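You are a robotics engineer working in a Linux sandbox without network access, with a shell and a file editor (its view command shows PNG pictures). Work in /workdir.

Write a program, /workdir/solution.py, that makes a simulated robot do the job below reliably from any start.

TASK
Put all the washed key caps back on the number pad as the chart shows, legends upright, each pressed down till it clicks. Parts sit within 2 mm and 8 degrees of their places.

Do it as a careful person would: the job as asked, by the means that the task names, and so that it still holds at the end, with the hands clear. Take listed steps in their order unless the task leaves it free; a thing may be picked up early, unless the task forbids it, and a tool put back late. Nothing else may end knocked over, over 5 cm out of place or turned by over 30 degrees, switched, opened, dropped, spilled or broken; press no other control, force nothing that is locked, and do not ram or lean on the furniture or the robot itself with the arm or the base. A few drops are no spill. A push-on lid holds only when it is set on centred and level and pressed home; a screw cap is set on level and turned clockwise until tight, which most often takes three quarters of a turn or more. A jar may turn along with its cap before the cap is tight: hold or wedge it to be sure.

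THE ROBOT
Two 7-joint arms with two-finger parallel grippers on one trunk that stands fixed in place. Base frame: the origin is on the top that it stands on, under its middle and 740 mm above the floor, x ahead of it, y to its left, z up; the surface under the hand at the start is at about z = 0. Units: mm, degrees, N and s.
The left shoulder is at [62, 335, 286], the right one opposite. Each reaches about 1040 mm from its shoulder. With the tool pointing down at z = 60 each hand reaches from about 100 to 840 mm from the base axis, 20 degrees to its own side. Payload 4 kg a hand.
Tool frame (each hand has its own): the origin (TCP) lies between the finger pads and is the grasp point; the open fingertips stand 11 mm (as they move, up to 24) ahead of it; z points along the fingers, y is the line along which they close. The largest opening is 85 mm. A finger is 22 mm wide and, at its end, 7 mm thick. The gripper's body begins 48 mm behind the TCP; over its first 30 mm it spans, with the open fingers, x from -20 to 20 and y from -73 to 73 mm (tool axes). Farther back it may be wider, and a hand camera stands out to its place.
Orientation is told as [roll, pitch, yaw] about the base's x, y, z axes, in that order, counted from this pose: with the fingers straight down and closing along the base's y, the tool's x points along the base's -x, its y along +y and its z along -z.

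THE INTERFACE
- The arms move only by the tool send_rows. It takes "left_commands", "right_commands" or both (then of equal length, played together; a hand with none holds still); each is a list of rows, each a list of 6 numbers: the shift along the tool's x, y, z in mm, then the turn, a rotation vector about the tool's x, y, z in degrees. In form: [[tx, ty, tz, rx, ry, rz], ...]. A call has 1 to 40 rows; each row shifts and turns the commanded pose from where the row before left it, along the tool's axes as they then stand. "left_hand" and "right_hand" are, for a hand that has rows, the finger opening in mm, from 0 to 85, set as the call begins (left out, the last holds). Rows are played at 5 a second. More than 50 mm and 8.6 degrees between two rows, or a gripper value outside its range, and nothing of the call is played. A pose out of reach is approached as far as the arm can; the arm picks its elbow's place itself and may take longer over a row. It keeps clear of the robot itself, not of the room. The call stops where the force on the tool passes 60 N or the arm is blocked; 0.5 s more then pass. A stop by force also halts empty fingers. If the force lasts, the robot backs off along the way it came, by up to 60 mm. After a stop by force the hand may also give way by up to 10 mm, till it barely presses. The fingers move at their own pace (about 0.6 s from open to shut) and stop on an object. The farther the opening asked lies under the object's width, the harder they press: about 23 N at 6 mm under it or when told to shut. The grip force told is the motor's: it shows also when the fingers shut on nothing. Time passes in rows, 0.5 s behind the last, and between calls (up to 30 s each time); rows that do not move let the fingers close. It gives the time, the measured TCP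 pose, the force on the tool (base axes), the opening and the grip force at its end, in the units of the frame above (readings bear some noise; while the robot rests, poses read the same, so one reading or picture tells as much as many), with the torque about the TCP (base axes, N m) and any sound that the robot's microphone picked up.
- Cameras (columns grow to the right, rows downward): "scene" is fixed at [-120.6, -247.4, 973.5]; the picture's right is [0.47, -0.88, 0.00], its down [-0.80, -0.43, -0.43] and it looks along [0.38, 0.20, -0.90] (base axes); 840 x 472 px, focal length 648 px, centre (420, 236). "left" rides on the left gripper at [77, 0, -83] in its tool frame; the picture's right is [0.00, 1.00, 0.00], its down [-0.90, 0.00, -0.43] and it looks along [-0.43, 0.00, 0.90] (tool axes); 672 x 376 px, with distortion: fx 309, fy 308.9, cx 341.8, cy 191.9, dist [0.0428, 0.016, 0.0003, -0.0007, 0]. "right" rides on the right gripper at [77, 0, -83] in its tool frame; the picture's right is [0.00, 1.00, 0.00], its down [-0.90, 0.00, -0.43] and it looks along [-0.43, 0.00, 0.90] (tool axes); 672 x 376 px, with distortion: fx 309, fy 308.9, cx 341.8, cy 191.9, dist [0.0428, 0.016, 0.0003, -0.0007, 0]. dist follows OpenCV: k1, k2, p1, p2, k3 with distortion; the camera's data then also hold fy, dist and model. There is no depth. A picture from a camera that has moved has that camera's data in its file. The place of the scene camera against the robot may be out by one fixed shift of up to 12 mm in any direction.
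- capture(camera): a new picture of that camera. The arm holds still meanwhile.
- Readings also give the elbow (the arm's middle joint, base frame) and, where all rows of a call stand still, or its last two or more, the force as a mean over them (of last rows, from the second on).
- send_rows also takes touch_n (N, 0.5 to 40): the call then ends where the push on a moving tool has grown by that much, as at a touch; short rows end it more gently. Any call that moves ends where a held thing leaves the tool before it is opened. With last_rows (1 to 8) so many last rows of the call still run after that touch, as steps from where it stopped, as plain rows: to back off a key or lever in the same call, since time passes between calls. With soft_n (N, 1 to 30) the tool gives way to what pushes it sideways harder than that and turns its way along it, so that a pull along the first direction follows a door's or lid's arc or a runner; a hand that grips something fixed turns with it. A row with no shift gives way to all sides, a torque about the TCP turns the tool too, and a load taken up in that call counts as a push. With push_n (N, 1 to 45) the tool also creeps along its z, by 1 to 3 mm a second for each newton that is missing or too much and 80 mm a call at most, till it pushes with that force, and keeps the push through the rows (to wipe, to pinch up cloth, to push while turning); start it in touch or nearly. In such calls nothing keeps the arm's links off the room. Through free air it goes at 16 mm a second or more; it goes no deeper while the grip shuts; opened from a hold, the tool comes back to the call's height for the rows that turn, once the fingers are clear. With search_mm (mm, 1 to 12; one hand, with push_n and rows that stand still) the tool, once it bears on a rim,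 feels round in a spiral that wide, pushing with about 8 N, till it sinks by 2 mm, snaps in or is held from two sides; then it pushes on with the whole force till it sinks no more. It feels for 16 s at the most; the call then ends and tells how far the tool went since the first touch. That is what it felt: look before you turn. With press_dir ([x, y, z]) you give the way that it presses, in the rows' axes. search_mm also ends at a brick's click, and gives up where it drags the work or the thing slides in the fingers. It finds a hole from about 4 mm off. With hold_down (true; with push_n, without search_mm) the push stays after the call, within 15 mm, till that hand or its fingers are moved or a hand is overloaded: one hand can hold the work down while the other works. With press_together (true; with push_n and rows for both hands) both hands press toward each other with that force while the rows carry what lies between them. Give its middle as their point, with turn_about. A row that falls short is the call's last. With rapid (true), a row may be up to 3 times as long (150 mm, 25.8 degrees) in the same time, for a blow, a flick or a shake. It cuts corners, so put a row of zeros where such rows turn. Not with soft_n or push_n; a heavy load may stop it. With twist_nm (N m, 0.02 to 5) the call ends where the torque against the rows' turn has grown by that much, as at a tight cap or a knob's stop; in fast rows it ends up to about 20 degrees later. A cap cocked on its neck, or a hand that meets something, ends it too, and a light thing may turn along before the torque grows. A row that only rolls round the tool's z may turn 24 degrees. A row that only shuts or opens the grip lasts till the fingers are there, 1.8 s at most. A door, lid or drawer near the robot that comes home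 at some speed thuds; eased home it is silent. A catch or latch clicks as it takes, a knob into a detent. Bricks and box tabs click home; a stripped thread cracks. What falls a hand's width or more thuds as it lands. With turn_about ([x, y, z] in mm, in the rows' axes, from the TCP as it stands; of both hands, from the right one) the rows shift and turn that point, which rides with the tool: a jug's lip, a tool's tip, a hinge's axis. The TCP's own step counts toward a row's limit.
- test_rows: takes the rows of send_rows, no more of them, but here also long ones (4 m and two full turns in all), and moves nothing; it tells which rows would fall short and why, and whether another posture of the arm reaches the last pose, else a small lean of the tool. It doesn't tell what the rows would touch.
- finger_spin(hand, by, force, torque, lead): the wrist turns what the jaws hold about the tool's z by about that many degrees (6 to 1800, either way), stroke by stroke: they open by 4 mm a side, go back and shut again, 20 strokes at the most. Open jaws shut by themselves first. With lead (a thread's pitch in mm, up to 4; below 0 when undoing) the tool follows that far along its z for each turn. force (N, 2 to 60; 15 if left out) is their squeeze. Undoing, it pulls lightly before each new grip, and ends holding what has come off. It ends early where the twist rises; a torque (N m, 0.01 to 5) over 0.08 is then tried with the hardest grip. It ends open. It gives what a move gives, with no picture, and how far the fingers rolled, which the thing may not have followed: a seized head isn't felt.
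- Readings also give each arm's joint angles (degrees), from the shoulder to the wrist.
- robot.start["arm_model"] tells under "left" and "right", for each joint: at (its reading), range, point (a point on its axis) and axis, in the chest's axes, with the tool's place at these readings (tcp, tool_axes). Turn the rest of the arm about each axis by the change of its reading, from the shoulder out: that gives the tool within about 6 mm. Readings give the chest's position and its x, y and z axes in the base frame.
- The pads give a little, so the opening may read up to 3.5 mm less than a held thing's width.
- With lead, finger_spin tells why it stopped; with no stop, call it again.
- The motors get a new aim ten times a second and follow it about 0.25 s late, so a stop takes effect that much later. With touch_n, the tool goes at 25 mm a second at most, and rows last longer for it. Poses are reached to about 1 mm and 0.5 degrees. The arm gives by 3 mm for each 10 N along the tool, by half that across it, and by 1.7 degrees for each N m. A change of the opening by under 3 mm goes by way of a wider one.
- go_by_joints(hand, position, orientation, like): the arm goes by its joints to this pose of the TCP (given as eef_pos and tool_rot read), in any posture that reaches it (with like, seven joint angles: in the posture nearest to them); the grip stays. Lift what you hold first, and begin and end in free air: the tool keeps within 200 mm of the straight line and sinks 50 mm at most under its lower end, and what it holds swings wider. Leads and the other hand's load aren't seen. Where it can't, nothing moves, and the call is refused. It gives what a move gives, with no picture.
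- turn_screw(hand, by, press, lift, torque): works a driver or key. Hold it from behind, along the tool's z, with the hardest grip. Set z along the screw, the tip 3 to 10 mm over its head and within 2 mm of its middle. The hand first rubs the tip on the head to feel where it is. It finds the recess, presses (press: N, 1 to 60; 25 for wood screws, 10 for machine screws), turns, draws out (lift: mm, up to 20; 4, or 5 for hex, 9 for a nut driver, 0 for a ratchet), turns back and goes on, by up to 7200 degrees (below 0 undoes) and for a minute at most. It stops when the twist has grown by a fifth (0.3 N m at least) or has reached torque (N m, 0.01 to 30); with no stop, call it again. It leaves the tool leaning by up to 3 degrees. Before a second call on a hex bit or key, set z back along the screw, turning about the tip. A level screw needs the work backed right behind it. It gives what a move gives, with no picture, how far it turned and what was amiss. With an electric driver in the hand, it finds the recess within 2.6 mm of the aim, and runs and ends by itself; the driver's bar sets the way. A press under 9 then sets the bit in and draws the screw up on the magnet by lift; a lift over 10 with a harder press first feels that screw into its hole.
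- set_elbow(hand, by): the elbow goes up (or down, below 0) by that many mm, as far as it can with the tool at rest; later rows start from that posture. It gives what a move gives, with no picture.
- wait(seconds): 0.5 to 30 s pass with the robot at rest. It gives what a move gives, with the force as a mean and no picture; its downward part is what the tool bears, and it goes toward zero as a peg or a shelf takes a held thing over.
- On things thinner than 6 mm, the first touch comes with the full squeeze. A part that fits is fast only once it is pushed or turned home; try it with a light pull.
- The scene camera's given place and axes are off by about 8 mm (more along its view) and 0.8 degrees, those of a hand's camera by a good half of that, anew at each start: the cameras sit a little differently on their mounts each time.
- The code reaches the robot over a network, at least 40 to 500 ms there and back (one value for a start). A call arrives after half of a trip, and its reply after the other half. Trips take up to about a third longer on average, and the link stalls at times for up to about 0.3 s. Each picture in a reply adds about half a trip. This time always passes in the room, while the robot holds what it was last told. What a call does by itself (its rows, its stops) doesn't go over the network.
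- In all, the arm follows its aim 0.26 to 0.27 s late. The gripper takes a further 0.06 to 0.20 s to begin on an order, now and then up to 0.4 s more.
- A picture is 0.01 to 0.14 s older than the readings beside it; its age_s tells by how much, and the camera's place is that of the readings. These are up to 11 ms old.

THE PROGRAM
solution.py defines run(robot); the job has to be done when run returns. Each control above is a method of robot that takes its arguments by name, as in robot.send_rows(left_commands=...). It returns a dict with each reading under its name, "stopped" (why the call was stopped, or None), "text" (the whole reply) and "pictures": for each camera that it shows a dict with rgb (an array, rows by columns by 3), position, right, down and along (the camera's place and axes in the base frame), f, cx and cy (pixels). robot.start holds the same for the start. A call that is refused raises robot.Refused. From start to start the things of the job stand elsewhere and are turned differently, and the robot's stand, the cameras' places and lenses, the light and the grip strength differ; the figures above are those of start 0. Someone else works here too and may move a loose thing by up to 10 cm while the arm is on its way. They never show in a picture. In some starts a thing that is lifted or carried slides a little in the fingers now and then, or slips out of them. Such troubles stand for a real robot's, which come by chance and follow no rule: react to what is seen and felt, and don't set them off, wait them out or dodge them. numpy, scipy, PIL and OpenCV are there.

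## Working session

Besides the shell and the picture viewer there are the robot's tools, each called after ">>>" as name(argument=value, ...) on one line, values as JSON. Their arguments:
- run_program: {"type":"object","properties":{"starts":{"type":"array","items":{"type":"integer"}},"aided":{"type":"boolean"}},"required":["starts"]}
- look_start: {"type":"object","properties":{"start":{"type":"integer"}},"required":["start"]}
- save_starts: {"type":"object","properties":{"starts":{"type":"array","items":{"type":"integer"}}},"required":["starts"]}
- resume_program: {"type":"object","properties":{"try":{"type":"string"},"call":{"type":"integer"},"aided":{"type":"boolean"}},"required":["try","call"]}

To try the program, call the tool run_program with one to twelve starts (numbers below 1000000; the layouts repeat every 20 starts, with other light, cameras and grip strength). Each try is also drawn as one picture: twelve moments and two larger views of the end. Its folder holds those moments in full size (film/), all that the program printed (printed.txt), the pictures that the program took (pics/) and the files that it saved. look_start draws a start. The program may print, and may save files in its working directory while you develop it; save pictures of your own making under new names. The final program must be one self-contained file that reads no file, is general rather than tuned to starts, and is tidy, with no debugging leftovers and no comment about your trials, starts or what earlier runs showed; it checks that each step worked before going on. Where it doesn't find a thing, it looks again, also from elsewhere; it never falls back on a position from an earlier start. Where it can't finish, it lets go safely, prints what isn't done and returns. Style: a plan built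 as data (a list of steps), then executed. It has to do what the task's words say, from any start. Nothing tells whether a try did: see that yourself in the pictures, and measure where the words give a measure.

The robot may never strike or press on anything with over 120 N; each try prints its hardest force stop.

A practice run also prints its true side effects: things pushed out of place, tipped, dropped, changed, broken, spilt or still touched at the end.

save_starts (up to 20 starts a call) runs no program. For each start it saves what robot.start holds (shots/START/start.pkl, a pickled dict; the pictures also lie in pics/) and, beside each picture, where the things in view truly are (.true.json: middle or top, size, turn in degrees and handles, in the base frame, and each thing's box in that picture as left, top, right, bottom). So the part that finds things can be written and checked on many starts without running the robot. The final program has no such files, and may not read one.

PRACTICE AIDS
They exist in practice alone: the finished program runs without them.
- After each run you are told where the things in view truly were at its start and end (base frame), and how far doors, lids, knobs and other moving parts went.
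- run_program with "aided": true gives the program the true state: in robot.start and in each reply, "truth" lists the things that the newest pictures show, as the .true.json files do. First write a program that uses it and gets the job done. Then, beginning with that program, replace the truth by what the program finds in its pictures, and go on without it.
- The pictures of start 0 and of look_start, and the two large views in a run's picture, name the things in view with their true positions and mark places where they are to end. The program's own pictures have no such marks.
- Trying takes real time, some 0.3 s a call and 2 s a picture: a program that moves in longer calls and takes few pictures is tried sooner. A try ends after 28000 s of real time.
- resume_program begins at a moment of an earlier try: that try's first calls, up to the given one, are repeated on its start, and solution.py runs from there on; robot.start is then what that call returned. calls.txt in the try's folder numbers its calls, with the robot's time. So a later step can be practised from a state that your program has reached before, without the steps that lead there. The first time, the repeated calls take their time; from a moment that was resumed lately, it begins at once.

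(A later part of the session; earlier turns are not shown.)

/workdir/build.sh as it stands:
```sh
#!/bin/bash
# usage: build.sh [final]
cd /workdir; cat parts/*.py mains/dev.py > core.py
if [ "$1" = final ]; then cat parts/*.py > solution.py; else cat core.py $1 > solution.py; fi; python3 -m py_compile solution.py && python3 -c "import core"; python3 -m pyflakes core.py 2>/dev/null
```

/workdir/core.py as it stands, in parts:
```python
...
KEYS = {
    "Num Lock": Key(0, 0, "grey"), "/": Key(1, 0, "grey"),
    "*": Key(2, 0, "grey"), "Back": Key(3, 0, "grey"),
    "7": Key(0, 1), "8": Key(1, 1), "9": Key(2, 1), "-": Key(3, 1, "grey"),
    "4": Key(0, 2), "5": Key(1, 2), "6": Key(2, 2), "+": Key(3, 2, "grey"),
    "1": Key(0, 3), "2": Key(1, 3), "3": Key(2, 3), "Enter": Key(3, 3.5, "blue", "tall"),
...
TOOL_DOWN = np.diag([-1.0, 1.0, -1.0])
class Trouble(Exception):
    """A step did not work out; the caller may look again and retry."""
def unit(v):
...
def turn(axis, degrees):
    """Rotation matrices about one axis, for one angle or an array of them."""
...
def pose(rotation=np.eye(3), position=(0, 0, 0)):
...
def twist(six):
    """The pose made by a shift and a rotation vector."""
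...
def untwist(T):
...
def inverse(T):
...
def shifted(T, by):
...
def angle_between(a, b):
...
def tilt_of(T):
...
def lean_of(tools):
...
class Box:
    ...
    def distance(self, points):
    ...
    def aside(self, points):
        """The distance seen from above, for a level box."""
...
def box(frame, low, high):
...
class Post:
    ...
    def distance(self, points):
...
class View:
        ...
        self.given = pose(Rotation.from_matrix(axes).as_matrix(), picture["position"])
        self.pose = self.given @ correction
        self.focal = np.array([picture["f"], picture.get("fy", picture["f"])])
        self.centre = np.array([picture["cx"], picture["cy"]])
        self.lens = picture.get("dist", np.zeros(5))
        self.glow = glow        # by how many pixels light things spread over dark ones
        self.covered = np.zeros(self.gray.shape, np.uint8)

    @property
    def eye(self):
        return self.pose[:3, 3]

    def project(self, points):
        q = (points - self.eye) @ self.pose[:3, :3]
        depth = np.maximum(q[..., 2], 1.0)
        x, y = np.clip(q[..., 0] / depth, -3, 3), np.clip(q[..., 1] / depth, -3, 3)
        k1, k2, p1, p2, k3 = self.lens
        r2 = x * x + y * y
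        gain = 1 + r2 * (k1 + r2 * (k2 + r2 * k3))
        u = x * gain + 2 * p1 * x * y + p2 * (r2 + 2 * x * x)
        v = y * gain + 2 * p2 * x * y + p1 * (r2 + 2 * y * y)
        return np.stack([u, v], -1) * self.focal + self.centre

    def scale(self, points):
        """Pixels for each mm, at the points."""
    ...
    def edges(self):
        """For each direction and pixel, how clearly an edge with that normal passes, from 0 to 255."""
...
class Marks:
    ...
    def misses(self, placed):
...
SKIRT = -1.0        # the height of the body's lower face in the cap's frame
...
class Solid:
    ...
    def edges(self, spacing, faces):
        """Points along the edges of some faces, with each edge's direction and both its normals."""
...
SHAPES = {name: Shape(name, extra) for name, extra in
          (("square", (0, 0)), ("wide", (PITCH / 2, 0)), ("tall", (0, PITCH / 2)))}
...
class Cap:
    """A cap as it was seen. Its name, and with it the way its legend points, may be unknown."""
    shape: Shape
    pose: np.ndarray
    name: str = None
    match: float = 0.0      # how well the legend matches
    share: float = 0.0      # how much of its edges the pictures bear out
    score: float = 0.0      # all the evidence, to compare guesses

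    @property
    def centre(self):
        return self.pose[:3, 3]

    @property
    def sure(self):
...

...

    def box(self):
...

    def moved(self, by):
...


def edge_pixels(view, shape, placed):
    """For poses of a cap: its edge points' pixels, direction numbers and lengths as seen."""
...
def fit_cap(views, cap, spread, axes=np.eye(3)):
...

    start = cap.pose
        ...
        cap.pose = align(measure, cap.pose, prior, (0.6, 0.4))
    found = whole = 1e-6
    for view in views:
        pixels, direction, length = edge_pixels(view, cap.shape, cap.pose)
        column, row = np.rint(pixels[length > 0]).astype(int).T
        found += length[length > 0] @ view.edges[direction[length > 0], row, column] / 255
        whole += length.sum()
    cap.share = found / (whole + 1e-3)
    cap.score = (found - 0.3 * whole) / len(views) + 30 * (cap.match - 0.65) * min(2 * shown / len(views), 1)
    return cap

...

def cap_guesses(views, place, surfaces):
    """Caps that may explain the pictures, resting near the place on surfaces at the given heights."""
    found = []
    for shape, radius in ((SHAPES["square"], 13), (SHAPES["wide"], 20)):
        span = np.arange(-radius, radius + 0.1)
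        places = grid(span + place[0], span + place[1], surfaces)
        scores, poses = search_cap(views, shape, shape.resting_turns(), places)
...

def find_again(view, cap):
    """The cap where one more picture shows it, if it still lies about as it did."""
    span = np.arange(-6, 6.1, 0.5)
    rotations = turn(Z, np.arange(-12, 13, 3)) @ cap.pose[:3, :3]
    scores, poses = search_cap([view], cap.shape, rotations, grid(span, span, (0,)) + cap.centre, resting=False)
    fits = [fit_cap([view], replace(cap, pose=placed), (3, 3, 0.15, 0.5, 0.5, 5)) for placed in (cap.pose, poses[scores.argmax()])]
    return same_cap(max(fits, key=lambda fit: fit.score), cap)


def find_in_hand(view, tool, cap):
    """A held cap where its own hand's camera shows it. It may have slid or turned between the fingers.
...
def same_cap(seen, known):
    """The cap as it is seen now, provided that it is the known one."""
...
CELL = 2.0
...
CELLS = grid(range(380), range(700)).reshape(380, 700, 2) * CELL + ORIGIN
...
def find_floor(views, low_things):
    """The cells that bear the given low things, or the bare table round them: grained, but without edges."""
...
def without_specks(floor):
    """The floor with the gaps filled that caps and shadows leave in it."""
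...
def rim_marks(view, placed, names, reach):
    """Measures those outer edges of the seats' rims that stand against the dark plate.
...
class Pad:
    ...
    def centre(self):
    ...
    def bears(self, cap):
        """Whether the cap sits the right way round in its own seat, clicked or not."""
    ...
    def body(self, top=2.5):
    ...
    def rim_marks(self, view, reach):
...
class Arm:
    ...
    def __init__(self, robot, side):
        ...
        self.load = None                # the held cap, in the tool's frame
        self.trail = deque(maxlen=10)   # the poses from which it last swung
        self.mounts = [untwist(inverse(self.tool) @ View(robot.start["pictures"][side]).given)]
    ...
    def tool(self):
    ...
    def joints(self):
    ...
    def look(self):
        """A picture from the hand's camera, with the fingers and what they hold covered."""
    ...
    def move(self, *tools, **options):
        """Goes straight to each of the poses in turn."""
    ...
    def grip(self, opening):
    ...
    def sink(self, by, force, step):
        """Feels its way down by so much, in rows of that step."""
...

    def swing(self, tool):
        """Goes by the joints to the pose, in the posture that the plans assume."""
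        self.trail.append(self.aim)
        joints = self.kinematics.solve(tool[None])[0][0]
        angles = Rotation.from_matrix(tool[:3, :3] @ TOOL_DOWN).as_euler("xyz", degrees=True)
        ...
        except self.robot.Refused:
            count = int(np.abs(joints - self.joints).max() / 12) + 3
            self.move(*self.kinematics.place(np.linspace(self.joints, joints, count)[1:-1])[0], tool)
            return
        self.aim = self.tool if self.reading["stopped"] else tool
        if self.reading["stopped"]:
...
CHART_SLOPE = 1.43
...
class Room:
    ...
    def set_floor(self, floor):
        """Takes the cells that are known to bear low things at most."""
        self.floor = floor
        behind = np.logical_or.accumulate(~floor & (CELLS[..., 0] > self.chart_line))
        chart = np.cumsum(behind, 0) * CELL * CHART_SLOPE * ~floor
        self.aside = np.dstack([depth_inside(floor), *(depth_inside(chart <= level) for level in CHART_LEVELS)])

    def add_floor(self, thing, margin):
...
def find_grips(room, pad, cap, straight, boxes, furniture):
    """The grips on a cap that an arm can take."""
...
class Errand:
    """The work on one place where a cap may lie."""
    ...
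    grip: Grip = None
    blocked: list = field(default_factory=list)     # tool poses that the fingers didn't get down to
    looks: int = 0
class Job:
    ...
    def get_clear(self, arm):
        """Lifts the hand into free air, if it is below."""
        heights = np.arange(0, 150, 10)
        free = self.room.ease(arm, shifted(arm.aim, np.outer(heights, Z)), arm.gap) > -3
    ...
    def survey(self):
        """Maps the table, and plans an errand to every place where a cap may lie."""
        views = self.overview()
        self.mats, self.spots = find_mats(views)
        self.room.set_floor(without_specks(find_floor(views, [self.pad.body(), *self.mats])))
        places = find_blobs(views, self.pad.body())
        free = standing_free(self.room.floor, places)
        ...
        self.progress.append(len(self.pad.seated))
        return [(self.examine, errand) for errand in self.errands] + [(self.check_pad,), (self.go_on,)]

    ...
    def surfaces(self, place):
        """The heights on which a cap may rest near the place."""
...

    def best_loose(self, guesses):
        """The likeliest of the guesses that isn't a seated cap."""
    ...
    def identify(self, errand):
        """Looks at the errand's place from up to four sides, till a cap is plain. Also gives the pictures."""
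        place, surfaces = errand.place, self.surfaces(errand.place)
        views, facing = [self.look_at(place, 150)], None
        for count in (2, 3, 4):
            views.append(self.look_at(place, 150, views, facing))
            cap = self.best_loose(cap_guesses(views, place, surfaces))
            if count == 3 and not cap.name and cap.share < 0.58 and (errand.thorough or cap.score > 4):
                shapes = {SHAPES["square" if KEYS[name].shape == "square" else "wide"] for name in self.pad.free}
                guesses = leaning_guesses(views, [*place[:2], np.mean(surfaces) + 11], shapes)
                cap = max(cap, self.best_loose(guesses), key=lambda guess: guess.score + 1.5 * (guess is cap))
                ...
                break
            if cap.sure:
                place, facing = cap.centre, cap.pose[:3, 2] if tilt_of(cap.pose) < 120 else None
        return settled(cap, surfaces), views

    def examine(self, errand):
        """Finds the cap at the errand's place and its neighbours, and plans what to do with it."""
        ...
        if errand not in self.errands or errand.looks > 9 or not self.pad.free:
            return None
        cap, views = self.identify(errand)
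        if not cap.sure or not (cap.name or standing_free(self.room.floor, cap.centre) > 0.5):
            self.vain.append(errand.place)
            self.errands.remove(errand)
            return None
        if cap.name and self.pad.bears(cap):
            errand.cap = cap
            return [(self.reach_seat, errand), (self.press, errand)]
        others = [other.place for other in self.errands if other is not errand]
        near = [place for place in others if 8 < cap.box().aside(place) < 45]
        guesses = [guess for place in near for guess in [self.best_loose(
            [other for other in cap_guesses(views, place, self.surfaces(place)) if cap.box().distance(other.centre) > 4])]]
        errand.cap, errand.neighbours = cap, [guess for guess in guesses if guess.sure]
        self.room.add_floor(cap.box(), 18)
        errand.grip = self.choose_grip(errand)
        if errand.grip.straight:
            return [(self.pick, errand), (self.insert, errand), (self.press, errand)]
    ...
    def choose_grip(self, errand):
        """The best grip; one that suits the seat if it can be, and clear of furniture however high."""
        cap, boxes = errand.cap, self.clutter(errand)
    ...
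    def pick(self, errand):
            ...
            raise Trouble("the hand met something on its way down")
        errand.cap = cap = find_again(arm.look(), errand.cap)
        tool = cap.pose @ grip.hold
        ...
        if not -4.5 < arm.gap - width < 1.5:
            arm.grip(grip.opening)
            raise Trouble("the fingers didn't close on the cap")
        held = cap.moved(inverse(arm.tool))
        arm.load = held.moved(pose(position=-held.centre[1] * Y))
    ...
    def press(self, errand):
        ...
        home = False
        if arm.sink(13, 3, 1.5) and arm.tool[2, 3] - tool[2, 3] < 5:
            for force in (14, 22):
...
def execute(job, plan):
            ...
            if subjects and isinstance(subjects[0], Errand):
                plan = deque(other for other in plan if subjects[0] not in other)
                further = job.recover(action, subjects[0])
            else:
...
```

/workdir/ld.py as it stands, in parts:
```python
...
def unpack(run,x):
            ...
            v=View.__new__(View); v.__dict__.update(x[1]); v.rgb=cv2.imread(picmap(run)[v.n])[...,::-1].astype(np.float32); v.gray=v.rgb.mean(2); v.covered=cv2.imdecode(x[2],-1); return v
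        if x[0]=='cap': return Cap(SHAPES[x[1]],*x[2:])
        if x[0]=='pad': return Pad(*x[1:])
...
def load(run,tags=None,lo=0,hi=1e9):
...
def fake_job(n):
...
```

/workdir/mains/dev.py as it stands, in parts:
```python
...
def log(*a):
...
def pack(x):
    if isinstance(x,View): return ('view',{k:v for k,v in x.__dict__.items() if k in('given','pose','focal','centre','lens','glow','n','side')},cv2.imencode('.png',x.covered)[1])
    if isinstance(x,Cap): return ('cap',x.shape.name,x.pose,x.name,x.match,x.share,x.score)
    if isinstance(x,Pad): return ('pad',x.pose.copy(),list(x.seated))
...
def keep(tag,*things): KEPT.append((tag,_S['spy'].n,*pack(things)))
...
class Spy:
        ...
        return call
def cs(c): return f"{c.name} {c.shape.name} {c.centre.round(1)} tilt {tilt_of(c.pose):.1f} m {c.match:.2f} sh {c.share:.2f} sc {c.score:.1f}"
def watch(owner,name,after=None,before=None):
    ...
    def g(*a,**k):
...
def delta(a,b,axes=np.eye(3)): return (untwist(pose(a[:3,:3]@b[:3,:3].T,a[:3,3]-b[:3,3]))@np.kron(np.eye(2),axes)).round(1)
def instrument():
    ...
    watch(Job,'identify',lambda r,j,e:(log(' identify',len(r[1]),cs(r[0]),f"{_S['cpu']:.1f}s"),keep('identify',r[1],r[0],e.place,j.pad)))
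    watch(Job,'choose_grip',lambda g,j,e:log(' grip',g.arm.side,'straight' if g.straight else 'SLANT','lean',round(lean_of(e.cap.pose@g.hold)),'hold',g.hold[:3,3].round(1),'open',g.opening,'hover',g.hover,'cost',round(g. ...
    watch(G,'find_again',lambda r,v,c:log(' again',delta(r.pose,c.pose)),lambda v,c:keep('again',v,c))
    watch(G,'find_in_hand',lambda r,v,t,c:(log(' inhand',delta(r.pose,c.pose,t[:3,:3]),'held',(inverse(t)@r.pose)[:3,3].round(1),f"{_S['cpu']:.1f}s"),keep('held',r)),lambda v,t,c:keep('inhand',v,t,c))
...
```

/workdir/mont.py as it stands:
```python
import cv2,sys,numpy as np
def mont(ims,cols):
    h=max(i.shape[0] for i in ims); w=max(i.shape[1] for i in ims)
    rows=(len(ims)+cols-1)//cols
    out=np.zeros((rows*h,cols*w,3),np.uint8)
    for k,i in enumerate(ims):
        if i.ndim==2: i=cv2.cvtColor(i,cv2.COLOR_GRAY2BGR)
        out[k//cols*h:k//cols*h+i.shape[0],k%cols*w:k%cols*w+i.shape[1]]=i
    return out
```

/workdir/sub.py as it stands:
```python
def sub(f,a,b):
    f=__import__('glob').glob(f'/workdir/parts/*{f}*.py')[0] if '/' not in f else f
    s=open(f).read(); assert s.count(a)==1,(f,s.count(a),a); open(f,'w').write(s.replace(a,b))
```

```bash
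cd /workdir && mkdir -p vers/v3 && cp parts/* vers/v3/ && cat sub.py && cat > e1.py <<'E'
from sub import sub
# stem evidence
sub('40_cap','''    share: float = 0.0      # how much of its edges the pictures bear out
''','''    share: float = 0.0      # how much of its edges the pictures bear out
    stem: float = 0.0       # the same for the stem alone
''')
sub('40_cap','''    @property
    def sure(self):
        return (self.name is not None and self.share > 0.3) or (self.score > 7 and self.share > 0.55)
''','''    @property
    def likely(self):
        return self.share > 0.3 if self.name else self.score > 6 and self.share > 0.5

    @property
    def sure(self):
        """Other things have a cap's outline too; only its legend or its stem tells it from them."""
        return self.likely and (self.name is not None or self.stem > 0.31)
''')
sub('40_cap','''    found = whole = 1e-6
    for view in views:
        pixels, direction, length = edge_pixels(view, cap.shape, cap.pose)
        column, row = np.rint(pixels[length > 0]).astype(int).T
        found += length[length > 0] @ view.edges[direction[length > 0], row, column] / 255
        whole += length.sum()
    cap.share = found / (whole + 1e-3)
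    cap.score = (found - 0.3 * whole) / len(views) + 30 * (cap.match - 0.65) * min(2 * shown / len(views), 1)
''','''    found, whole = np.zeros((2, len(cap.shape.points)))
    for view in views:
        pixels, direction, length = edge_pixels(view, cap.shape, cap.pose)
        column, row = np.rint(pixels.T * (length > 0)).astype(int)
        found += length * view.edges[direction, row, column] / 255
        whole += length
    stem = cap.shape.points[:, 2] < SKIRT - 0.5
    cap.share, cap.stem = found.sum() / (whole.sum() + 1e-3), found[stem].sum() / (whole[stem].sum() + 6)
    cap.score = np.sum(found - 0.3 * whole) / len(views) + 30 * (cap.match - 0.65) * min(2 * shown / len(views), 1)
''')
sub('40_cap','''def cap_guesses(views, place, surfaces):
    """Caps that may explain the pictures, resting near the place on surfaces at the given heights."""
    found = []
    for shape, radius in ((SHAPES["square"], 13), (SHAPES["wide"], 20)):
        span = np.arange(-radius, radius + 0.1)
''','''def cap_guesses(views, place, shapes, surfaces):
    """Caps that may explain the pictures, resting near the place on surfaces at the given heights."""
    found = []
    for shape in shapes:
        span = np.arange(-13.0, 14) if shape.name == "square" else np.arange(-20.0, 21)
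''')
sub('40_cap','''    """The cap where one more picture shows it, if it still lies about as it did."""
''','''    """The cap where one more picture shows it, if it still lies about as it did.

    One picture tells little about its distance, so it is put where the line of sight passes its old place.
    """
''')
sub('40_cap','''    return same_cap(max(fits, key=lambda fit: fit.score), cap)


def find_in_hand''','''    seen = same_cap(max(fits, key=lambda fit: fit.score), cap)
    sight = unit(seen.centre - view.eye)
    weighted = sight * [1, 1, 5]
    return seen.moved(pose(position=sight * ((cap.centre - seen.centre) @ weighted) / (sight @ weighted)))


def find_in_hand''')
# swing
sub('60_arm','''    def swing(self, tool):
        """Goes by the joints to the pose, in the posture that the plans assume."""
        self.trail.append(self.aim)
''','''    def raise_elbow(self):
        """Takes the posture that the plans assume, if the arm has left it."""
        if abs(self.joints[2]) > 25:
            self.reading = self.robot.set_elbow(hand=self.side, by=400)

    def swing(self, tool, halvings=3):
        """Goes by the joints to the pose, in the posture that the plans assume. A refused way is taken in parts."""
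        self.trail.append(self.aim)
''')
sub('60_arm','''            count = int(np.abs(joints - self.joints).max() / 12) + 3
            self.move(*self.kinematics.place(np.linspace(self.joints, joints, count)[1:-1])[0], tool)
            return
''','''            if halvings:
                self.swing(self.kinematics.place((self.joints + joints)[None] / 2)[0][0], halvings - 1)
                self.swing(tool, halvings - 1)
            else:
                self.move(tool)
            return
''')
sub('60_arm','deque(maxlen=10)','deque(maxlen=16)')
# chart model
sub('70_room','''        """Takes the cells that are known to bear low things at most."""
        self.floor = floor
        behind = np.logical_or.accumulate(~floor & (CELLS[..., 0] > self.chart_line))
        chart = np.cumsum(behind, 0) * CELL * CHART_SLOPE * ~floor
''','''        """Takes the cells that are known to bear low things at most. A chart is what hides all the floor behind it."""
        self.floor = floor
        hidden = ~np.logical_or.accumulate(floor[::-1])[::-1] & (CELLS[..., 0] > self.chart_line)
        chart = cv2.dilate(np.cumsum(hidden, 0) * CELL * CHART_SLOPE, np.ones((1, 11))) * ~floor
''')
# job
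sub('80_job','''        """Lifts the hand into free air, if it is below."""
        heights''','''        """Lifts the elbow, and the hand into free air, if they are below."""
        arm.raise_elbow()
        heights''')
sub('80_job','''        self.room.set_floor(without_specks(find_floor(views, [self.pad.body(), *self.mats])))
''','''        known = self.room.floor & bool(self.progress)
        self.room.set_floor(without_specks(known | find_floor(views, [self.pad.body(), *self.mats])))
''')
sub('80_job','''        """Maps the table, and plans an errand to every place where a cap may lie."""''','''        """Maps the table, and plans an errand to every place where a cap may lie; those left over get a second turn."""''')
sub('80_job','''for errand in self.errands] + [(self.check_pad,), (self.go_on,)]''','''for errand in self.errands] * 2 + [(self.check_pad,), (self.go_on,)]''')
sub('80_job','''    def best_loose(self''','''    def missing_shapes(self):
        """The shapes of the loose caps. Till its legend is read, a tall cap counts as a wide one that is turned."""
        return [SHAPES[name] for name in sorted({KEYS[name].shape.replace("tall", "wide") for name in self.pad.free})]

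    def best_loose(self''')
sub('80_job','''        place, surfaces = errand.place, self.surfaces(errand.place)
''','''        place, surfaces, shapes = errand.place, self.surfaces(errand.place), self.missing_shapes()
''')
sub('80_job','''cap_guesses(views, place, surfaces))''','''cap_guesses(views, place, shapes, surfaces))''')
sub('80_job','''                shapes = {SHAPES["square" if KEYS[name].shape == "square" else "wide"] for name in self.pad.free}
''','')
sub('80_job','''            if cap.sure:
                place, facing''','''            if cap.likely:
                place, facing''')
sub('80_job','''    def examine(self, errand):''','''    def neighbours(self, errand, views):
        """The caps that the pictures show close to the errand's own."""
        own, found = errand.cap.box(), []
        for place in [other.place for other in self.errands if other is not errand and 8 < own.aside(other.place) < 45]:
            guesses = cap_guesses(views, place, self.missing_shapes(), self.surfaces(place))
            found.append(self.best_loose([guess for guess in guesses if own.distance(guess.centre) > 4]))
        return [cap for cap in found if cap.likely]

    def examine(self, errand):''')
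sub('80_job','''        if cap.name and self.pad.bears(cap):
            errand.cap = cap
            return [(self.reach_seat, errand), (self.press, errand)]
        others = [other.place for other in self.errands if other is not errand]
        near = [place for place in others if 8 < cap.box().aside(place) < 45]
        guesses = [guess for place in near for guess in [self.best_loose(
            [other for other in cap_guesses(views, place, self.surfaces(place)) if cap.box().distance(other.centre) > 4])]]
        errand.cap, errand.neighbours = cap, [guess for guess in guesses if guess.sure]
        self.room.add_floor(cap.box(), 18)
        errand.grip = self.choose_grip(errand)
        if errand.grip.straight:''','''        errand.cap, errand.place = cap, cap.centre
        if cap.name and self.pad.bears(cap):
            return [(self.reach_seat, errand), (self.press, errand)]
        self.room.add_floor(cap.box(), 18)
        errand.neighbours = self.neighbours(errand, views)
        errand.grip = self.choose_grip(errand)
        if errand.grip is None:
            print(f"There is no room yet to grip the cap {cap.name or 'at hand'}.")
            return None
        if errand.grip.straight:''')
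sub('80_job','''        """The best grip; one that suits the seat if it can be, and clear of furniture however high."""''','''        """The best grip, if any; one that suits the seat if it can be, and clear of furniture however high."""''')
sub('80_job','''        self.errands.remove(errand)
        raise Trouble(f"there is no room to grip the cap {cap.name or 'at hand'} yet")
''','''        return None
''')
sub('80_job','''            arm.grip(grip.opening)
            raise Trouble("the fingers didn't close on the cap")''','''            arm.grip(grip.opening)
            errand.blocked.append(tool)
            raise Trouble("the fingers didn't close on the cap")''')
sub('80_job','''# tool poses that the fingers didn't get down to''','''# tool poses in which the fingers didn't get the cap''')
sub('80_job','arm.sink(13, 3, 1.5)','arm.sink(15, 3, 1.5)')
sub('80_job','''                plan = deque(other for other in plan if subjects[0] not in other)
''','''                while plan and subjects[0] in plan[0]:
                    plan.popleft()
''')
E
python e1.py && sed -i "s/x.match,x.share,x.score)/x.match,x.share,x.stem,x.score)/; s/sh {c.share:.2f} sc/sh {c.share:.2f} st {c.stem:.2f} sc/; s/watch(Job,'choose_grip',lambda g,j,e:log/watch(Job,'choose_grip',lambda g,j,e:g and log/" mains/dev.py && sed -i "s/if x\[0\]=='cap': return Cap(SHAPES\[x\[1\]\],\*x\[2:\])/if x[0]=='cap': return Cap(SHAPES[x[1]],*x[2:]) if len(x)==8 else Cap(SHAPES[x[1]],*x[2:6],0,x[6])/" ld.py && ./build.sh && cat > t20.py <<'E'
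from ld import *
np.set_printoptions(suppress=True,precision=1,linewidth=200)
run='runs/013_start50'
F=list(load(run,['floor']))
_,n,views,cap,place,pad=[k for k in load(run,['identify'],145,145)][0]
job=fake_job(10); job.pad=pad; job.room.chart_line=410
for k in F:
    job.room.set_floor(np.unpackbits(k[2])[:380*700].reshape(380,700)>0); job.room.add_floor(cap.box(),18)
    e=Errand(place,cap=cap)
    for f in (100,55,25):
        for st in (True,False):
            G=list(find_grips(job.room,pad,cap,st,[],f))
            if G: g=min(G,key=lambda g:g.cost); print(k[1],f,st,len(G),g.arm.side,round(g.cost,1),untwist(cap.pose@g.hold),round(lean_of(cap.pose@g.hold)))
for run in ['runs/013_start59','runs/013_start48']:
  for _,n,v,c in load(run,['again']):
    r=find_again(v,c); d=r.centre-c.centre
    print(n,round(angle_between(v.eye-c.centre,Z)),d,end=' | ')
E
python t20.py
```

```text
def sub(f,a,b):
    f=__import__('glob').glob(f'/workdir/parts/*{f}*.py')[0] if '/' not in f else f
    s=open(f).read(); assert s.count(a)==1,(f,s.count(a),a); open(f,'w').write(s.replace(a,b))
python3.13: can't open file '/workdir/t20.py': [Errno 2] No such file or directory
```

```bash
cd /workdir && echo 'true' >> build.sh && cat > t20.py <<'E'
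from ld import *
np.set_printoptions(suppress=True,precision=1,linewidth=200)
run='runs/013_start50'
F=list(load(run,['floor']))
_,n,views,cap,place,pad=[k for k in load(run,['identify'],145,145)][0]
job=fake_job(10); job.pad=pad; job.room.chart_line=410
for k in F:
    job.room.set_floor(np.unpackbits(k[2])[:380*700].reshape(380,700)>0); job.room.add_floor(cap.box(),18)
    e=Errand(place,cap=cap)
    for f in (100,55,25):
        for st in (True,False):
            G=list(find_grips(job.room,pad,cap,st,[],f))
            if G: g=min(G,key=lambda g:g.cost); print(k[1],f,st,len(G),g.arm.side,round(g.cost,1),(cap.pose@g.hold)[:3,3],Rotation.from_matrix((cap.pose@g.hold)[:3,:3]@TOOL_DOWN).as_euler('xyz',degrees=True))
for run in ['runs/013_start59','runs/013_start48']:
  for _,n,v,c in load(run,['again']):
    c.share=1
    r=find_again(v,c); d=r.centre-c.centre
    print(n,round(angle_between(v.eye-c.centre,Z)),d,end=' | ')
E
python t20.py
```

```text
80 25 False 815 left 2.3 [492.9 172.3  34.4] [ -0.  -15.  -80.9]
570 55 False 22 right 6.4 [492.5 175.1  39. ] [ -0.   -7.5 -80.9]
570 25 False 841 left 2.1 [492.3 176.2  34.4] [ -0.  -15.  -80.9]
802 25 True 40 right 3.8 [493.  172.   37.7] [ -0.   -0.  -80.9]
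802 25 False 820 left 4.2 [492.8 173.1  35. ] [ 0.   7.5 99.1]
1032 55 True 4 right 8.2 [493.9 166.1  38.7] [ -0.   -0.  -80.9]
1032 55 False 15 left 6.7 [494.2 164.1  39.2] [ -0.   -0.  -80.9]
1032 25 True 80 right 1.7 [493.  172.   37.7] [ -0.   -0.  -80.9]
1032 25 False 1658 left 2.3 [491.8 179.1  35. ] [ 0.   7.5 99.1]
89 25 [ 0.1 -0.2 -0. ] | 110 26 [-0.3 -0.4 -0. ] | 134 24 [ 0.1 -0.6  0. ] | 158 24 [ 0.3  0.2 -0. ] | 179 25 [-0.4 -0.  -0. ] | 201 25 [ 0.5  0.3 -0. ] | 224 25 [-0.1  1.3 -0. ] | 245 26 [-0.2 -0.  -0. ] | 266 26 [ 0.8 -0.3 -0.1] | 287 25 [ 0.3  0.2 -0. ] | 307 25 [-0.2 -0.4 -0. ] | 334 15 [-0.  -0.2 -0. ] | 350 34 [-0.2 -0.2 -0. ] | 369 24 [ 0.  -1.2  0.1] | 389 53 [ 0.3  0.9 -0.2] | 406 25 [-0.3  0.5  0. ] | 437 25 [-0.  -0.5  0. ] | 448 25 [ 0.1 -0.  -0. ] | 462 25 [-0.3  1.1 -0. ] | 475 48 [-0.7  1.2 -0.1] | 490 25 [ 0.3 -0.1 -0. ] | 512 53 [ 0.5 -1.4 -0.3] | 530 26 [ 0.2  0.8 -0. ] | 551 36 [ 0.5  0.  -0.1] | 566 24 [-0.4  0.3 -0. ] | 586 25 [ 0.6  0.1 -0. ] | 650 28 [ 0.6  0.1 -0.1] | 669 67 [-0.4 -2.1 -1. ] | 683 67 [-0.4 -1.6 -0.8] | 697 67 [-0.2 -1.7 -0.8] | 711 67 [-0.3 -1.5 -0.7] | 740 55 [-0.6  0.1  0.2] | 924 67 [ 0.1 -1.7 -0.8] | 936 67 [-0.7 -1.8 -0.8] | 948 67 [-0.8 -1.7 -0.8] | 960 67 [-0.8 -1.7 -0.8] | 972 67 [ 0.1 -1.5 -0.7] | 88 25 [ 0.4 -0.3 -0. ] | 110 25 [-0.1  0.2 -0. ] | 132 27 [ 0.4  0.3 -0. ] | 156 25 [-0.1  0.3 -0. ] | 177 50 [ 0.1 -0.5 -0.1] | 194 25 [ 0.1 -0.5 -0. ] | 215 25 [-0.2 -0.1 -0. ] | 235 25 [ 0.3 -0.1 -0. ] | 252 25 [ 0.2 -0.  -0. ] | 272 32 [ 0.1  0.6 -0. ] | 287 25 [ 0.   0.4 -0. ] | 307 25 [-0.3  0.  -0. ] | 327 25 [ 0.4  0.1 -0. ] | 348 25 [-0.2 -0.3 -0. ] | 369 25 [-0.2 -0.1  0. ] | 390 26 [ 0.5 -0.1 -0. ] | 412 49 [-0.4 -0.9 -0.2] | 427 40 [ 0.  -1.2 -0.2] | 443 26 [-0.   0.4 -0. ] | 465 55 [ 1.3  0.7 -0.4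] | 482 25 [ 0.6 -0.4  0. ] | 503 38 [ 0.9 -0.1 -0.1] | 520 25 [ 1.9 -0.2 -0.2] | 544 26 [-0.2 -0.1 -0. ] | 610 48 [-0.6 -0.2 -0.1] | 626 25 [-0.2  0.2  0. ] | 656 37 [-0.9  0.1 -0. ] | 671 40 [-0.7  0.1 -0.1] | 689 25 [ 1.3 -1.  -0. ] | 727 27 [ 1.4 -0.5 -0.1] | 768 16 [ 0. -0.  0.] | 786 35 [-0.3  0.5 -0.1] | 802 49 [-1.2  0.3 -0.3] | 818 26 [ 0.5  0.3 -0.1] | 987 12 [-0.5 -0.5  0. ] | 
```

```bash
cd /workdir && awk '/STEP pick #9[67]/{f=1} f' runs/013_start59/log.txt | head -60 | cut -c1-200; grep -E 'level' runs/013_start59/log.txt | grep -v STEP
```

```text
[2345] STEP pick #969 (array([ 268., -298.,   13.]), '5')
[2346]   #970 send r 3 hand=25 t=2821.4 1.2s [ 261.  -297.5   83.5] [   0.1  -30.  -150.2] F [ 0.4 -0.2  0.1] gap 25.0   
[2348]   #971 go_b r   t=2825.2 1.6s [ 269.7 -310.9   89.1] [  0.1 -52.9  91.5] F [-0.2  0.4  0.3] gap 25.0   dj 1 
[2349]   seen 5 square [ 269.5 -290.6   21.2] tilt 52.7 m 0.95 sh 0.78 sc 25.3
[2349]  again [ 0.1 -2.8 -0.1  0.   0.   1.7]
[2351]   #973 send r 16 ch_n=3 t=2829.9 1.7s [ 270.7 -313.    39.8] [  0.  -52.9  93.1] F [-0.1 -0.5  0.9] gap 25.0   
[2351]   #974 send r 1 ch_n=3 t=2830.9 0.4s [ 270.8 -312.8   38.9] [  0.  -52.9  93.1] F [0.3 0.1 1.7] gap 25.0   
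[2351]  lower -0.06 miss [-0.03  0.61]
[2352]   #975 send r 3 hand=0 t=2832.5 0.9s [ 270.9 -313.3   39. ] [  0.  -52.9  93.1] F [ 1.   0.9 -0.1] gap 15.2   
[2353]   #976 send r 2  t=2833.7 0.8s [ 270.4 -312.8   88.7] [  0.  -52.8  93.1] F [-0.1 -1.6 -0.7] gap 15.2   
[2353] STEP insert #976 (array([ 268., -298.,   13.]), '5')
[2358]   #977 go_b r   t=2842.7 5.5s [ 360.1 -220.2  110.6] [  0.1  -0.1 -45.1] F [-0.4 -1.   1.2] gap 15.2   dj 3 
[2360]   #978 go_b r   t=2845.1 1.5s [ 302.3 -152.1   76.2] [ 0.1 -0.1  0.2] F [-0.1  0.6 -0.9] gap 15.2   dj 2 
[2361]   seen 5 square [ 302.4 -152.    47.1] tilt 2.7 m 0.87 sh 0.82 sc 16.5
[2361]  inhand [-0.2  0.   0.1 -0.  -2.8  0. ] held [-0.   0.  28.7] 0.6s
[2362]  track True [-0.7 -0.9  0.1  0.  -0.   0.3] 8/8 [] 0.5s
[2364]   keys send_rows ['stopped', 'text', 'clock', "right joints allow a turn about the tool's z of", 'chest position', 'chest axes', 'stopped in row 7 (right hand)', 'pictures']
[2364]   #980 send r 13 ch_n=3 t=2848.8 2.0s [ 301.1 -153.6   58.3] [ 0.1 -0.1  0.7] F [ 0.5 -0.4  0.5] gap 15.2 TOUCH  
[2364]  lower 7.95 miss [ 0.06 -0.74]
[2365]   #981 send r 1  t=2849.8 0.7s [ 301.4 -152.9   76.9] [ 0.2 -0.2  0.7] F [ 0.3 -0.6  0.4] gap 15.2   
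[2366]   seen 5 square [ 300.9 -153.5   47.6] tilt 3.5 m 0.91 sh 0.85 sc 17.7
[2366]  inhand [ 0.7 -0.7  0.2 -0.2 -0.7 -0.1] held [ 0.7 -0.7 28.9] 0.6s
[2367]  track True [-0.3 -0.  -0.1 -0.   0.   0.1] 8/8 [] 0.5s
[2369]   #983 send r 13 ch_n=3 t=2854.1 2.5s [ 301.7 -152.2   55.9] [0.1 0.9 0.7] F [-0.1 -0.2  0.9] gap 15.2 TOUCH  
[2369]  lower 5.49 miss [-0.06 -0.08]
[2371]   #984 send r 1  t=2855.0 1.5s [ 302.  -152.2   76. ] [0.1 0.8 0.7] F [ 0.5  0.  -0.3] gap 15.2   
[2373]   seen 5 square [ 303.5 -152.9   44.2] tilt 4.9 m 0.96 sh 0.91 sc 21.6
[2373]  inhand [-2.6 -0.1  0.1  0.  -2.4 -0.4] held [-1.9 -0.8 31.4] 0.7s
[2374]  track True [ 1.1  0.1  0.   0.   0.  -0.1] 8/8 [] 0.5s
[2377]   #986 send r 15 ch_n=3 t=2860.5 2.9s [ 299.8 -152.1   51.9] [-0.2  3.   0.2] F [ 0.2 -0.4  0.4] gap 15.2   
[2378]   #987 send r 1 ch_n=3 t=2861.4 1.0s [ 300.  -152.    50.8] [-0.2  3.   0.2] F [ 0.7 -0.1  0.1] gap 15.2   
[2378]  lower -0.33 miss [-0.52 -0.12]
[2379]   #988 send r 3 hand=19.7 t=2863.0 0.8s [ 300.  -152.    50.7] [-0.2  3.   0.2] F [-0.3  0.5  0.3] gap 19.9   
[2379]   #989 send r 1  t=2864.0 0.4s [ 301.1 -152.2   64.8] [-0.1  2.9  0.2] F [0.2 0.4 0.3] gap 19.9   
[2379] STEP press #989 (array([ 302., -153.,   17.]), '5')
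[2380]   #990 send r 1 hand=0 t=2865.5 0.7s [ 302.3 -152.2   61.5] [0.2 0.1 0.2] F [ 0.  -1.6 -0.2] gap 0.0   
[2381]   #991 send r 9 ch_n=3 t=2868.2 1.3s [ 302.2 -152.9   51.1] [0.1 0.1 0.2] F [ 0.7 -0.1  0.9] gap 0.0 TOUCH  
[2384]   #992 send r 12 ch_n=14 t=2870.6 2.1s [ 302.1 -152.6   50. ] [0.1 0.1 0.2] F [0.5 0.3 0.6] gap 0.0 TOUCH  heard: snap
[2384]   #993 send r 2  t=2871.8 0.8s [ 301.9 -153.9   95.8] [0.2 0.1 0.2] F [ 0.5  0.3 -0.2] gap 0.0   
[2384] PRINT 5 is on.
[2384] STEP check_pad #993
[2385]   #994 go_b r   t=2873.1 0.7s [ 306.  -166.5   83.6] [0.2 0.2 0.2] F [ 0.1 -0.2  0.8] gap 0.0   dj 3 
[2386]   #995 send r 3 hand=85 t=2875.3 0.8s [ 306.1 -166.4   83.8] [0.1 0.1 0.2] F [-0.4  0.2  0.2] gap 85.5   
[2388]  track True [-1.2 -0.5 -0.  -0.   0.   0.4] 18/18 [] 0.6s
[2391]   #997 go_b r   t=2884.3 3.0s [ 296.2 -162.5   83.6] [   0.    -0.2 -134.9] F [0.  0.1 0.7] gap 85.5   dj 1 
[2392]  track True [-0.1  0.3  0.  -0.  -0.  -0.1] 18/18 [] 0.5s
[2392] STEP go_on #998
[2392] STEP finish #998
[2395]   #999 go_b r   t=2892.6 2.8s [ 320.1 -600.1  330.7] [  0.3  -0.2 -90.2] F [0.4 0.4 0.4] gap 85.5   dj 2 
[2395] PRINT All caps are on the pad.
[2395] END cpu 385
[55]  level left 0.5
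[116]  level right 0.4
```

```bash
cd /workdir && cat > t21.py <<'E'
from ld import *
np.set_printoptions(suppress=True,precision=1,linewidth=200)
rows=[]
for run in sorted(glob.glob('runs/013_*')+glob.glob('runs/011_*')):
  for _,n,v,c in load(run,['again']):
    c.share=1
    try: r=find_again(v,c)
    except Trouble: continue
    u=v.project(c.centre); d=v.project(r.centre)-u
    rows.append((angle_between(v.eye-c.centre,Z),int(run[-2:]),n,v.side=='left',*u,*d,np.linalg.norm(v.eye-c.centre),tilt_of(c.pose),c.centre[2],angle_between(-v.pose[:3,2],Z)))
rows=np.array(sorted(rows))
print('angle run n left u v du dv dist tilt z camangle')
print(rows[(rows[:,0]>30)|(rows[:,0]<20)])
m=(rows[:,0]<30)&(rows[:,0]>20)
for k in set(map(tuple,rows[:,[1,3]])):
    q=rows[m&(rows[:,1]==k[0])&(rows[:,3]==k[1])]; print(k,len(q),q[:,4:9].mean(0),q[:,6:8].std(0))
E
python t21.py
```

```text
angle run n left u v du dv dist tilt z camangle
[[ 12.2  42.  842.    1.  337.6 271.3   1.1  -0.2 184.5  52.7   8.2  26.6]
 [ 12.3  48.  987.    1.  341.5 274.1   0.6  -1.  192.4  52.7  21.2  27.2]
 [ 15.3  59.  334.    1.  347.7 212.7   0.1  -0.4 178.6  96.8   8.8  11.4]
 [ 16.2  42.  352.    0.  338.1 222.1  -0.7  -0.  186.2   0.    9.   10.6]
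 [ 16.4  48.  768.    0.  339.9 226.1   0.    0.  183.6  96.8   8.8  10.1]
 [ 17.9  40.  930.    0.  341.8 277.7  -0.3   1.3 184.7  96.8   8.8  33.4]
 [ 19.3  50.  273.    0.  344.  196.3  -0.2  -0.5 159.   96.8  21.8  18.5]
 [ 32.2  48.  272.    1.  340.7 186.4  -1.   -0.4 173.8   0.    9.   33.2]
 [ 33.   40.  460.    1.  330.7 191.3   0.2  -0.4 172.2  52.7   8.2  33. ]
 [ 33.7  59.  350.    1.  348.1 193.4  -0.2  -0.5 171.6  52.7  21.2  33.4]
 [ 34.   50.  288.    0.  340.8 196.5   0.4  -1.  158.7  52.7  21.2  33.2]
 [ 34.7  48.  786.    0.  339.4 204.8   0.   -0.9 175.7  96.8  21.8  32.3]
 [ 36.3  59.  551.    0.  333.2 167.3   0.1  -0.9 169.5   0.    9.   40.8]
 [ 36.8  48.  656.    0.  332.  175.    1.7  -0.2 170.2  96.8   8.2  40. ]
 [ 37.4  40.  638.    0.  341.8 172.3   0.1  -1.3 168.2   0.    9.   41. ]
 [ 37.7  48.  503.    0.  337.8 177.4   0.1  -1.5 166.3   0.    9.   40.4]
 [ 38.3  50.  435.    1.  349.9 176.3  -0.1  -0.5 155.8   0.    9.   41.2]
 [ 39.7  48.  427.    0.  337.3 185.3   0.9  -1.7 170.4  52.7  21.2  40.9]
 [ 40.3  48.  671.    0.  338.2 188.   -0.   -1.2 170.9  52.7  21.2  41. ]
 [ 40.5  40.  830.    0.  344.2 145.6   0.6   0.9 157.7  96.8  21.8  49.1]
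 [ 43.1  50.  111.    1.  350.5 162.2   0.2  -1.5 151.9   0.    9.   48.6]
 [ 43.1  41.  339.    0.  346.6 165.6  -0.5  -0.6 157.    0.    9.   48. ]
 [ 43.2  42.  702.    1.  340.7 161.9   0.7  -0.6 160.    0.    9.   48.8]
 [ 43.7  42.  285.    0.  337.9 166.7  -0.4  -1.2 171.7  52.7  21.2  48.3]
 [ 44.1  40.  805.    1.  330.2 171.6   0.2  -0.6 164.1 180.    9.   47.8]
 [ 45.1  50.  196.    0.  343.2 175.8  -0.2  -1.3 152.9   0.    9.   48. ]
 [ 45.2  42.  247.    0.  334.8 176.3  -0.2  -1.1 171.7 180.    9.   48.1]
 [ 47.7  40.  870.    0.  345.8 145.8   0.1  -1.9 158.   52.7  21.2  56.2]
 [ 47.8  59.  475.    1.  348.  147.8   2.6  -1.  154.1   0.    9.   55.9]
 [ 48.1  48.  610.    1.  341.7 150.8   0.3  -1.  161.2  52.7   8.2  55.7]
 [ 48.4  42.  268.    0.  336.6 156.5  -0.2  -0.8 166.2  96.8  21.8  54.9]
 [ 49.   48.  412.    0.  336.8 158.3   0.4  -1.5 158.7  96.8   8.8  55.2]
 [ 49.4  48.  802.    0.  338.6 157.5  -0.6  -1.9 159.3  52.7  21.2  55.8]
 [ 49.9  48.  177.    1.  339.6 160.7   0.6  -0.5 166.8   0.    9.   55.6]
 [ 52.9  59.  512.    0.  331.7 134.9   1.6  -2.  156.8   0.    9.   63.3]
 [ 53.1  59.  389.    0.  335.3 135.8   0.7  -1.4 157.6   0.    9.   63.4]
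 [ 54.6  48.  465.    0.  339.5 145.6  -1.   -2.3 152.2   0.    9.   63.1]
 [ 55.   59.  740.    0.  320.2 138.9  -0.1   0.9 157.6 171.5   9.   65. ]
 [ 66.7  59.  669.    0.  333.7 127.8  -0.4  -3.7 152.4  52.7  21.2  78.4]
 [ 66.7  59.  936.    0.  333.  127.3   0.7  -3.3 152.2  52.7  21.2  78.5]
 [ 66.7  59.  697.    0.  332.8 127.1  -0.3  -3.  152.3  52.7  21.2  78.5]
 [ 66.8  59.  948.    0.  333.  128.6   1.2  -3.1 152.5  52.7  21.2  78.3]
 [ 66.8  59.  960.    0.  333.2 127.9   1.4  -3.1 151.7  52.7  21.2  78.4]
 [ 66.8  59.  683.    0.  333.4 128.5  -0.   -2.9 152.1  52.7  21.2  78.3]
 [ 66.8  59.  924.    0.  333.4 128.1  -0.8  -3.  151.9  52.7  21.2  78.4]
 [ 66.8  59.  972.    0.  332.2 127.1  -0.2  -2.6 152.5  52.7  21.2  78.7]
 [ 66.9  59.  711.    0.  334.6 128.4   0.2  -2.7 152.7  52.7  21.2  78.5]]
(np.float64(42.0), np.float64(0.0)) 15 [336.1 191.2   0.1  -0.4 187.2] [0.4 0.7]
(np.float64(50.0), np.float64(1.0)) 6 [349.1 196.9  -0.1  -1.  170.6] [0.6 0.4]
(np.float64(48.0), np.float64(1.0)) 18 [340.7 190.8  -0.5  -0.5 184.4] [0.7 0.8]
(np.float64(59.0), np.float64(0.0)) 9 [334.2 184.1   0.1  -0.1 183. ] [0.7 0.7]
(np.float64(40.0), np.float64(1.0)) 5 [331.7 187.    0.3  -0.4 180.3] [1.  0.3]
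(np.float64(41.0), np.float64(1.0)) 4 [339.8 185.5  -0.    0.6 181.5] [0.9 0.7]
(np.float64(50.0), np.float64(0.0)) 13 [341.8 194.1  -0.1  -0.5 165.9] [0.5 0.4]
(np.float64(40.0), np.float64(0.0)) 17 [343.7 187.4  -0.1  -0.7 179.3] [0.2 0.4]
(np.float64(41.0), np.float64(0.0)) 14 [346.2 196.6  -0.1  -0.4 173.7] [0.5 0.3]
(np.float64(48.0), np.float64(0.0)) 4 [338.3 194.1   0.3  -0.6 180.3] [0.3 0.3]
(np.float64(42.0), np.float64(1.0)) 4 [339.7 192.6   0.5  -0.3 178.9] [1.  0.5]
(np.float64(59.0), np.float64(1.0)) 12 [347.8 191.1   0.4  -0.5 178.6] [0.9 0.4]
```

```bash
cd /workdir && grep -h ' level' runs/01[13]*/log.txt | awk '{printf "%s:%s ",$3,$4}'; echo; cat > t22.py <<'E'
from ld import *
np.set_printoptions(suppress=True,precision=2,linewidth=200)
for run in sorted(glob.glob('runs/013_*')+glob.glob('runs/011_*')):
  for _,n,views,P in load(run,['cal']):
    c0=untwist(inverse(views[0].given)@views[0].pose); f0=views[0].focal.copy()
    found=[rim_marks(v,P,list(KEYS),1.5)[0] for v in views]
    def err(x,free):
        x=x*free
        for v in views: v.pose=v.given@twist(c0+x[:6]); v.focal=f0*(1+x[11]/100)
        placed=shifted(P@pose(turn(Z,x[8]),[x[6],x[7],0]),x[9]*Z)
        return np.concatenate([(m.misses(placed)+x[10])[m.weights>0] for m in found])
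    out=[]
    for free in ([1]*9+[0,1,0],[1]*11+[0],[1]*12):
        free=np.array(free)
        r=least_squares(lambda x:np.append(err(x,free),0.01*x),np.zeros(12),loss='soft_l1',f_scale=0.3)
        out.append(f'dz {r.x[9]:.2f} f% {r.x[11]:.2f} rms {np.sqrt(np.median(r.fun**2))*1.48:.3f}')
        err(np.zeros(12),free)
    print(run[-2:],views[0].side,' | '.join(out))
E
python t22.py
```

```text
left:0.6 right:0.5 left:0.5 right:0.5 left:0.5 right:0.4 left:0.5 right:0.3 left:0.6 right:0.5 left:0.5 right:0.4 
40 left dz 0.00 f% 0.00 rms 0.182 | dz 0.35 f% 0.00 rms 0.158 | dz 0.36 f% -0.61 rms 0.161
40 right dz 0.00 f% 0.00 rms 0.297 | dz -0.55 f% 0.00 rms 0.231 | dz -0.55 f% 0.27 rms 0.230
42 left dz 0.00 f% 0.00 rms 0.219 | dz -0.02 f% 0.00 rms 0.216 | dz -0.02 f% -0.08 rms 0.215
42 right dz 0.00 f% 0.00 rms 0.308 | dz -0.60 f% 0.00 rms 0.217 | dz -0.60 f% 0.30 rms 0.218
41 left dz 0.00 f% 0.00 rms 0.231 | dz 0.67 f% 0.00 rms 0.166 | dz 0.68 f% -0.35 rms 0.163
41 right dz 0.00 f% 0.00 rms 0.236 | dz -0.37 f% 0.00 rms 0.214 | dz -0.36 f% -0.05 rms 0.214
48 left dz 0.00 f% 0.00 rms 0.142 | dz 0.39 f% 0.00 rms 0.156 | dz 0.38 f% 0.47 rms 0.149
48 right dz 0.00 f% 0.00 rms 0.145 | dz 0.02 f% 0.00 rms 0.146 | dz 0.02 f% 0.16 rms 0.144
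50 left dz 0.00 f% 0.00 rms 0.177 | dz 0.07 f% 0.00 rms 0.180 | dz 0.08 f% -0.30 rms 0.178
50 right dz 0.00 f% 0.00 rms 0.164 | dz -0.54 f% 0.00 rms 0.127 | dz -0.54 f% 0.14 rms 0.128
59 left dz 0.00 f% 0.00 rms 0.261 | dz 0.16 f% 0.00 rms 0.273 | dz 0.16 f% 0.58 rms 0.274
59 right dz 0.00 f% 0.00 rms 0.165 | dz -0.09 f% 0.00 rms 0.166 | dz -0.10 f% 0.32 rms 0.164
```

```bash
cd /workdir && cat > e2.py <<'E'
from sub import sub
sub('40_cap','def find_again(view, cap):','def find_again(view, cap, approach):')
sub('40_cap','''    One picture tells little about its distance, so it is put where the line of sight passes its old place.
''','''    One picture tells little about its distance, so it is kept at its depth along the fingers' approach.
''')
sub('40_cap','''    weighted = sight * [1, 1, 5]
    return seen.moved(pose(position=sight * ((cap.centre - seen.centre) @ weighted) / (sight @ weighted)))
''','''    return seen.moved(pose(position=sight * ((cap.centre - seen.centre) @ approach) / (sight @ approach)))
''')
sub('80_job','find_again(arm.look(), errand.cap)','find_again(arm.look(), errand.cap, tool[:3, 2])')
sub('mains/dev.py',"lambda r,v,c:log(' again',delta(r.pose,c.pose)),lambda v,c:keep('again',v,c))","lambda r,v,c,a:log(' again',delta(r.pose,c.pose)),lambda v,c,a:keep('again',v,c))")
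E
python e2.py; cat > mains/exp2.py <<'E'

def run(robot):
    P=builtins.print
    r=robot.set_elbow(hand='right',by=400); P(r['text'])
    try: r=robot.set_elbow(hand='right',by=400); P(r['right_joint angles'],r['stopped'])
    except robot.Refused as e: P('refused',e)
E
./build.sh mains/exp2.py
```

```text
(no output)
```

>>> resume_program(try="013_start41", call=524)

```text
start 41: the program ran to its end; ended at 1337 s after 2 calls; force stops 0; side effects: none; picture: runs/016_start41/film.png
truly, at the start (base frame, mm): lock key cap middle [182.0, -16.0, 9.0], turned -29.0 degrees; slash key cap middle [143.0, -63.0, 9.0], turned 51.0 degrees; star key cap middle [207.0, -61.0, 9.0], turned -169.0 degrees; back key cap middle [388.0, 247.0, 9.0], turned -11.0 degrees; seven key cap middle [129.0, 43.0, 9.0], turned 167.0 degrees; eight key cap middle [406.0, 189.0, 9.0], turned 53.0 degrees; nine key cap middle [188.0, 151.0, 9.0], turned 122.0 degrees; minus key cap middle [325.0, 275.0, 9.0], turned 92.0 degrees; four key cap middle [197.0, 43.0, 9.0], turned 88.0 degrees; five key cap middle [393.0, -195.0, 9.0], turned -99.0 degrees; six key cap middle [393.0, 47.0, 9.0], turned -59.0 degrees; plus key cap middle [337.0, -297.0, 9.0], turned -71.0 degrees; one key cap middle [287.0, -294.0, 9.0], turned -45.0 degrees; two key cap middle [402.0, -68.0, 9.0], turned -39.0 degrees; three key cap middle [404.0, -268.0, 9.0], turned -120.0 degrees; enter key cap middle [156.0, -126.0, 9.0], turned 119.0 degrees
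truly, at the end (base frame, mm): slash key cap middle [338.0, 1.0, 17.0], turned -91.0 degrees; star key cap middle [338.0, -18.0, 17.0], turned -90.0 degrees; back key cap middle [338.0, -37.0, 17.0], turned -90.0 degrees; eight key cap middle [319.0, 1.0, 17.0], turned -90.0 degrees; nine key cap middle [319.0, -18.0, 17.0], turned -90.0 degrees; minus key cap middle [319.0, -37.0, 17.0], turned -91.0 degrees; four key cap middle [300.0, 20.0, 17.0], turned -90.0 degrees; five key cap middle [272.0, 130.0, 21.0], turned 45.0 degrees; six key cap middle [300.0, -18.0, 17.0], turned -90.0 degrees; plus key cap middle [300.0, -37.0, 17.0], turned -91.0 degrees; one key cap middle [281.0, 20.0, 17.0], turned -91.0 degrees; two key cap middle [281.0, 1.0, 17.0], turned -90.0 degrees; three key cap middle [281.0, -18.0, 17.0], turned -90.0 degrees; enter key cap middle [272.0, -37.0, 17.0], turned -91.0 degrees; zero key cap middle [262.0, 11.0, 17.0], turned -90.0 degrees; point key cap middle [262.0, -18.0, 17.0], turned -90.0 degrees
clock: 1336.3
left_eef_pos: [319.9, 600.0, 330.6]
left_tool_rot: [0.0, -0.2, 89.8]
left_wrist_force: [-0.4, 0.0, -0.5]
left_wrist_torque: [0.01, 0.0, 0.03]
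left_finger_gap: 85.2
left_finger_force: 0.1
left_joint angles: [-45.3, 8.9, 1.0, 92.3, 0.0, 78.6, 136.4]
left_elbow: [102.7, 380.2, 701.4]
right_eef_pos: [285.0, 116.8, 89.8]
right_tool_rot: [0.2, 52.5, -45.1]
right_wrist_force: [-0.5, -0.2, -0.4]
right_wrist_torque: [0.0, -0.02, -0.02]
right_finger_gap: 25.1
right_finger_force: 0.1
right_joint angles: [27.2, 51.7, -11.1, 99.2, -54.6, 56.4, 142.4]
right_elbow: [357.7, -183.5, 544.6]
right hand out of reach, approached as far as the arm can: row 1
chest position: [0.1, 0.1, 285.7]
chest axes: [[1.0, 0.0, 0.0], [0.0, 1.0, 0.0], [0.0, 0.0, 1.0]]
[27.1, 51.8, -11.1, 99.2, -54.6, 56.4, 142.4] None
```

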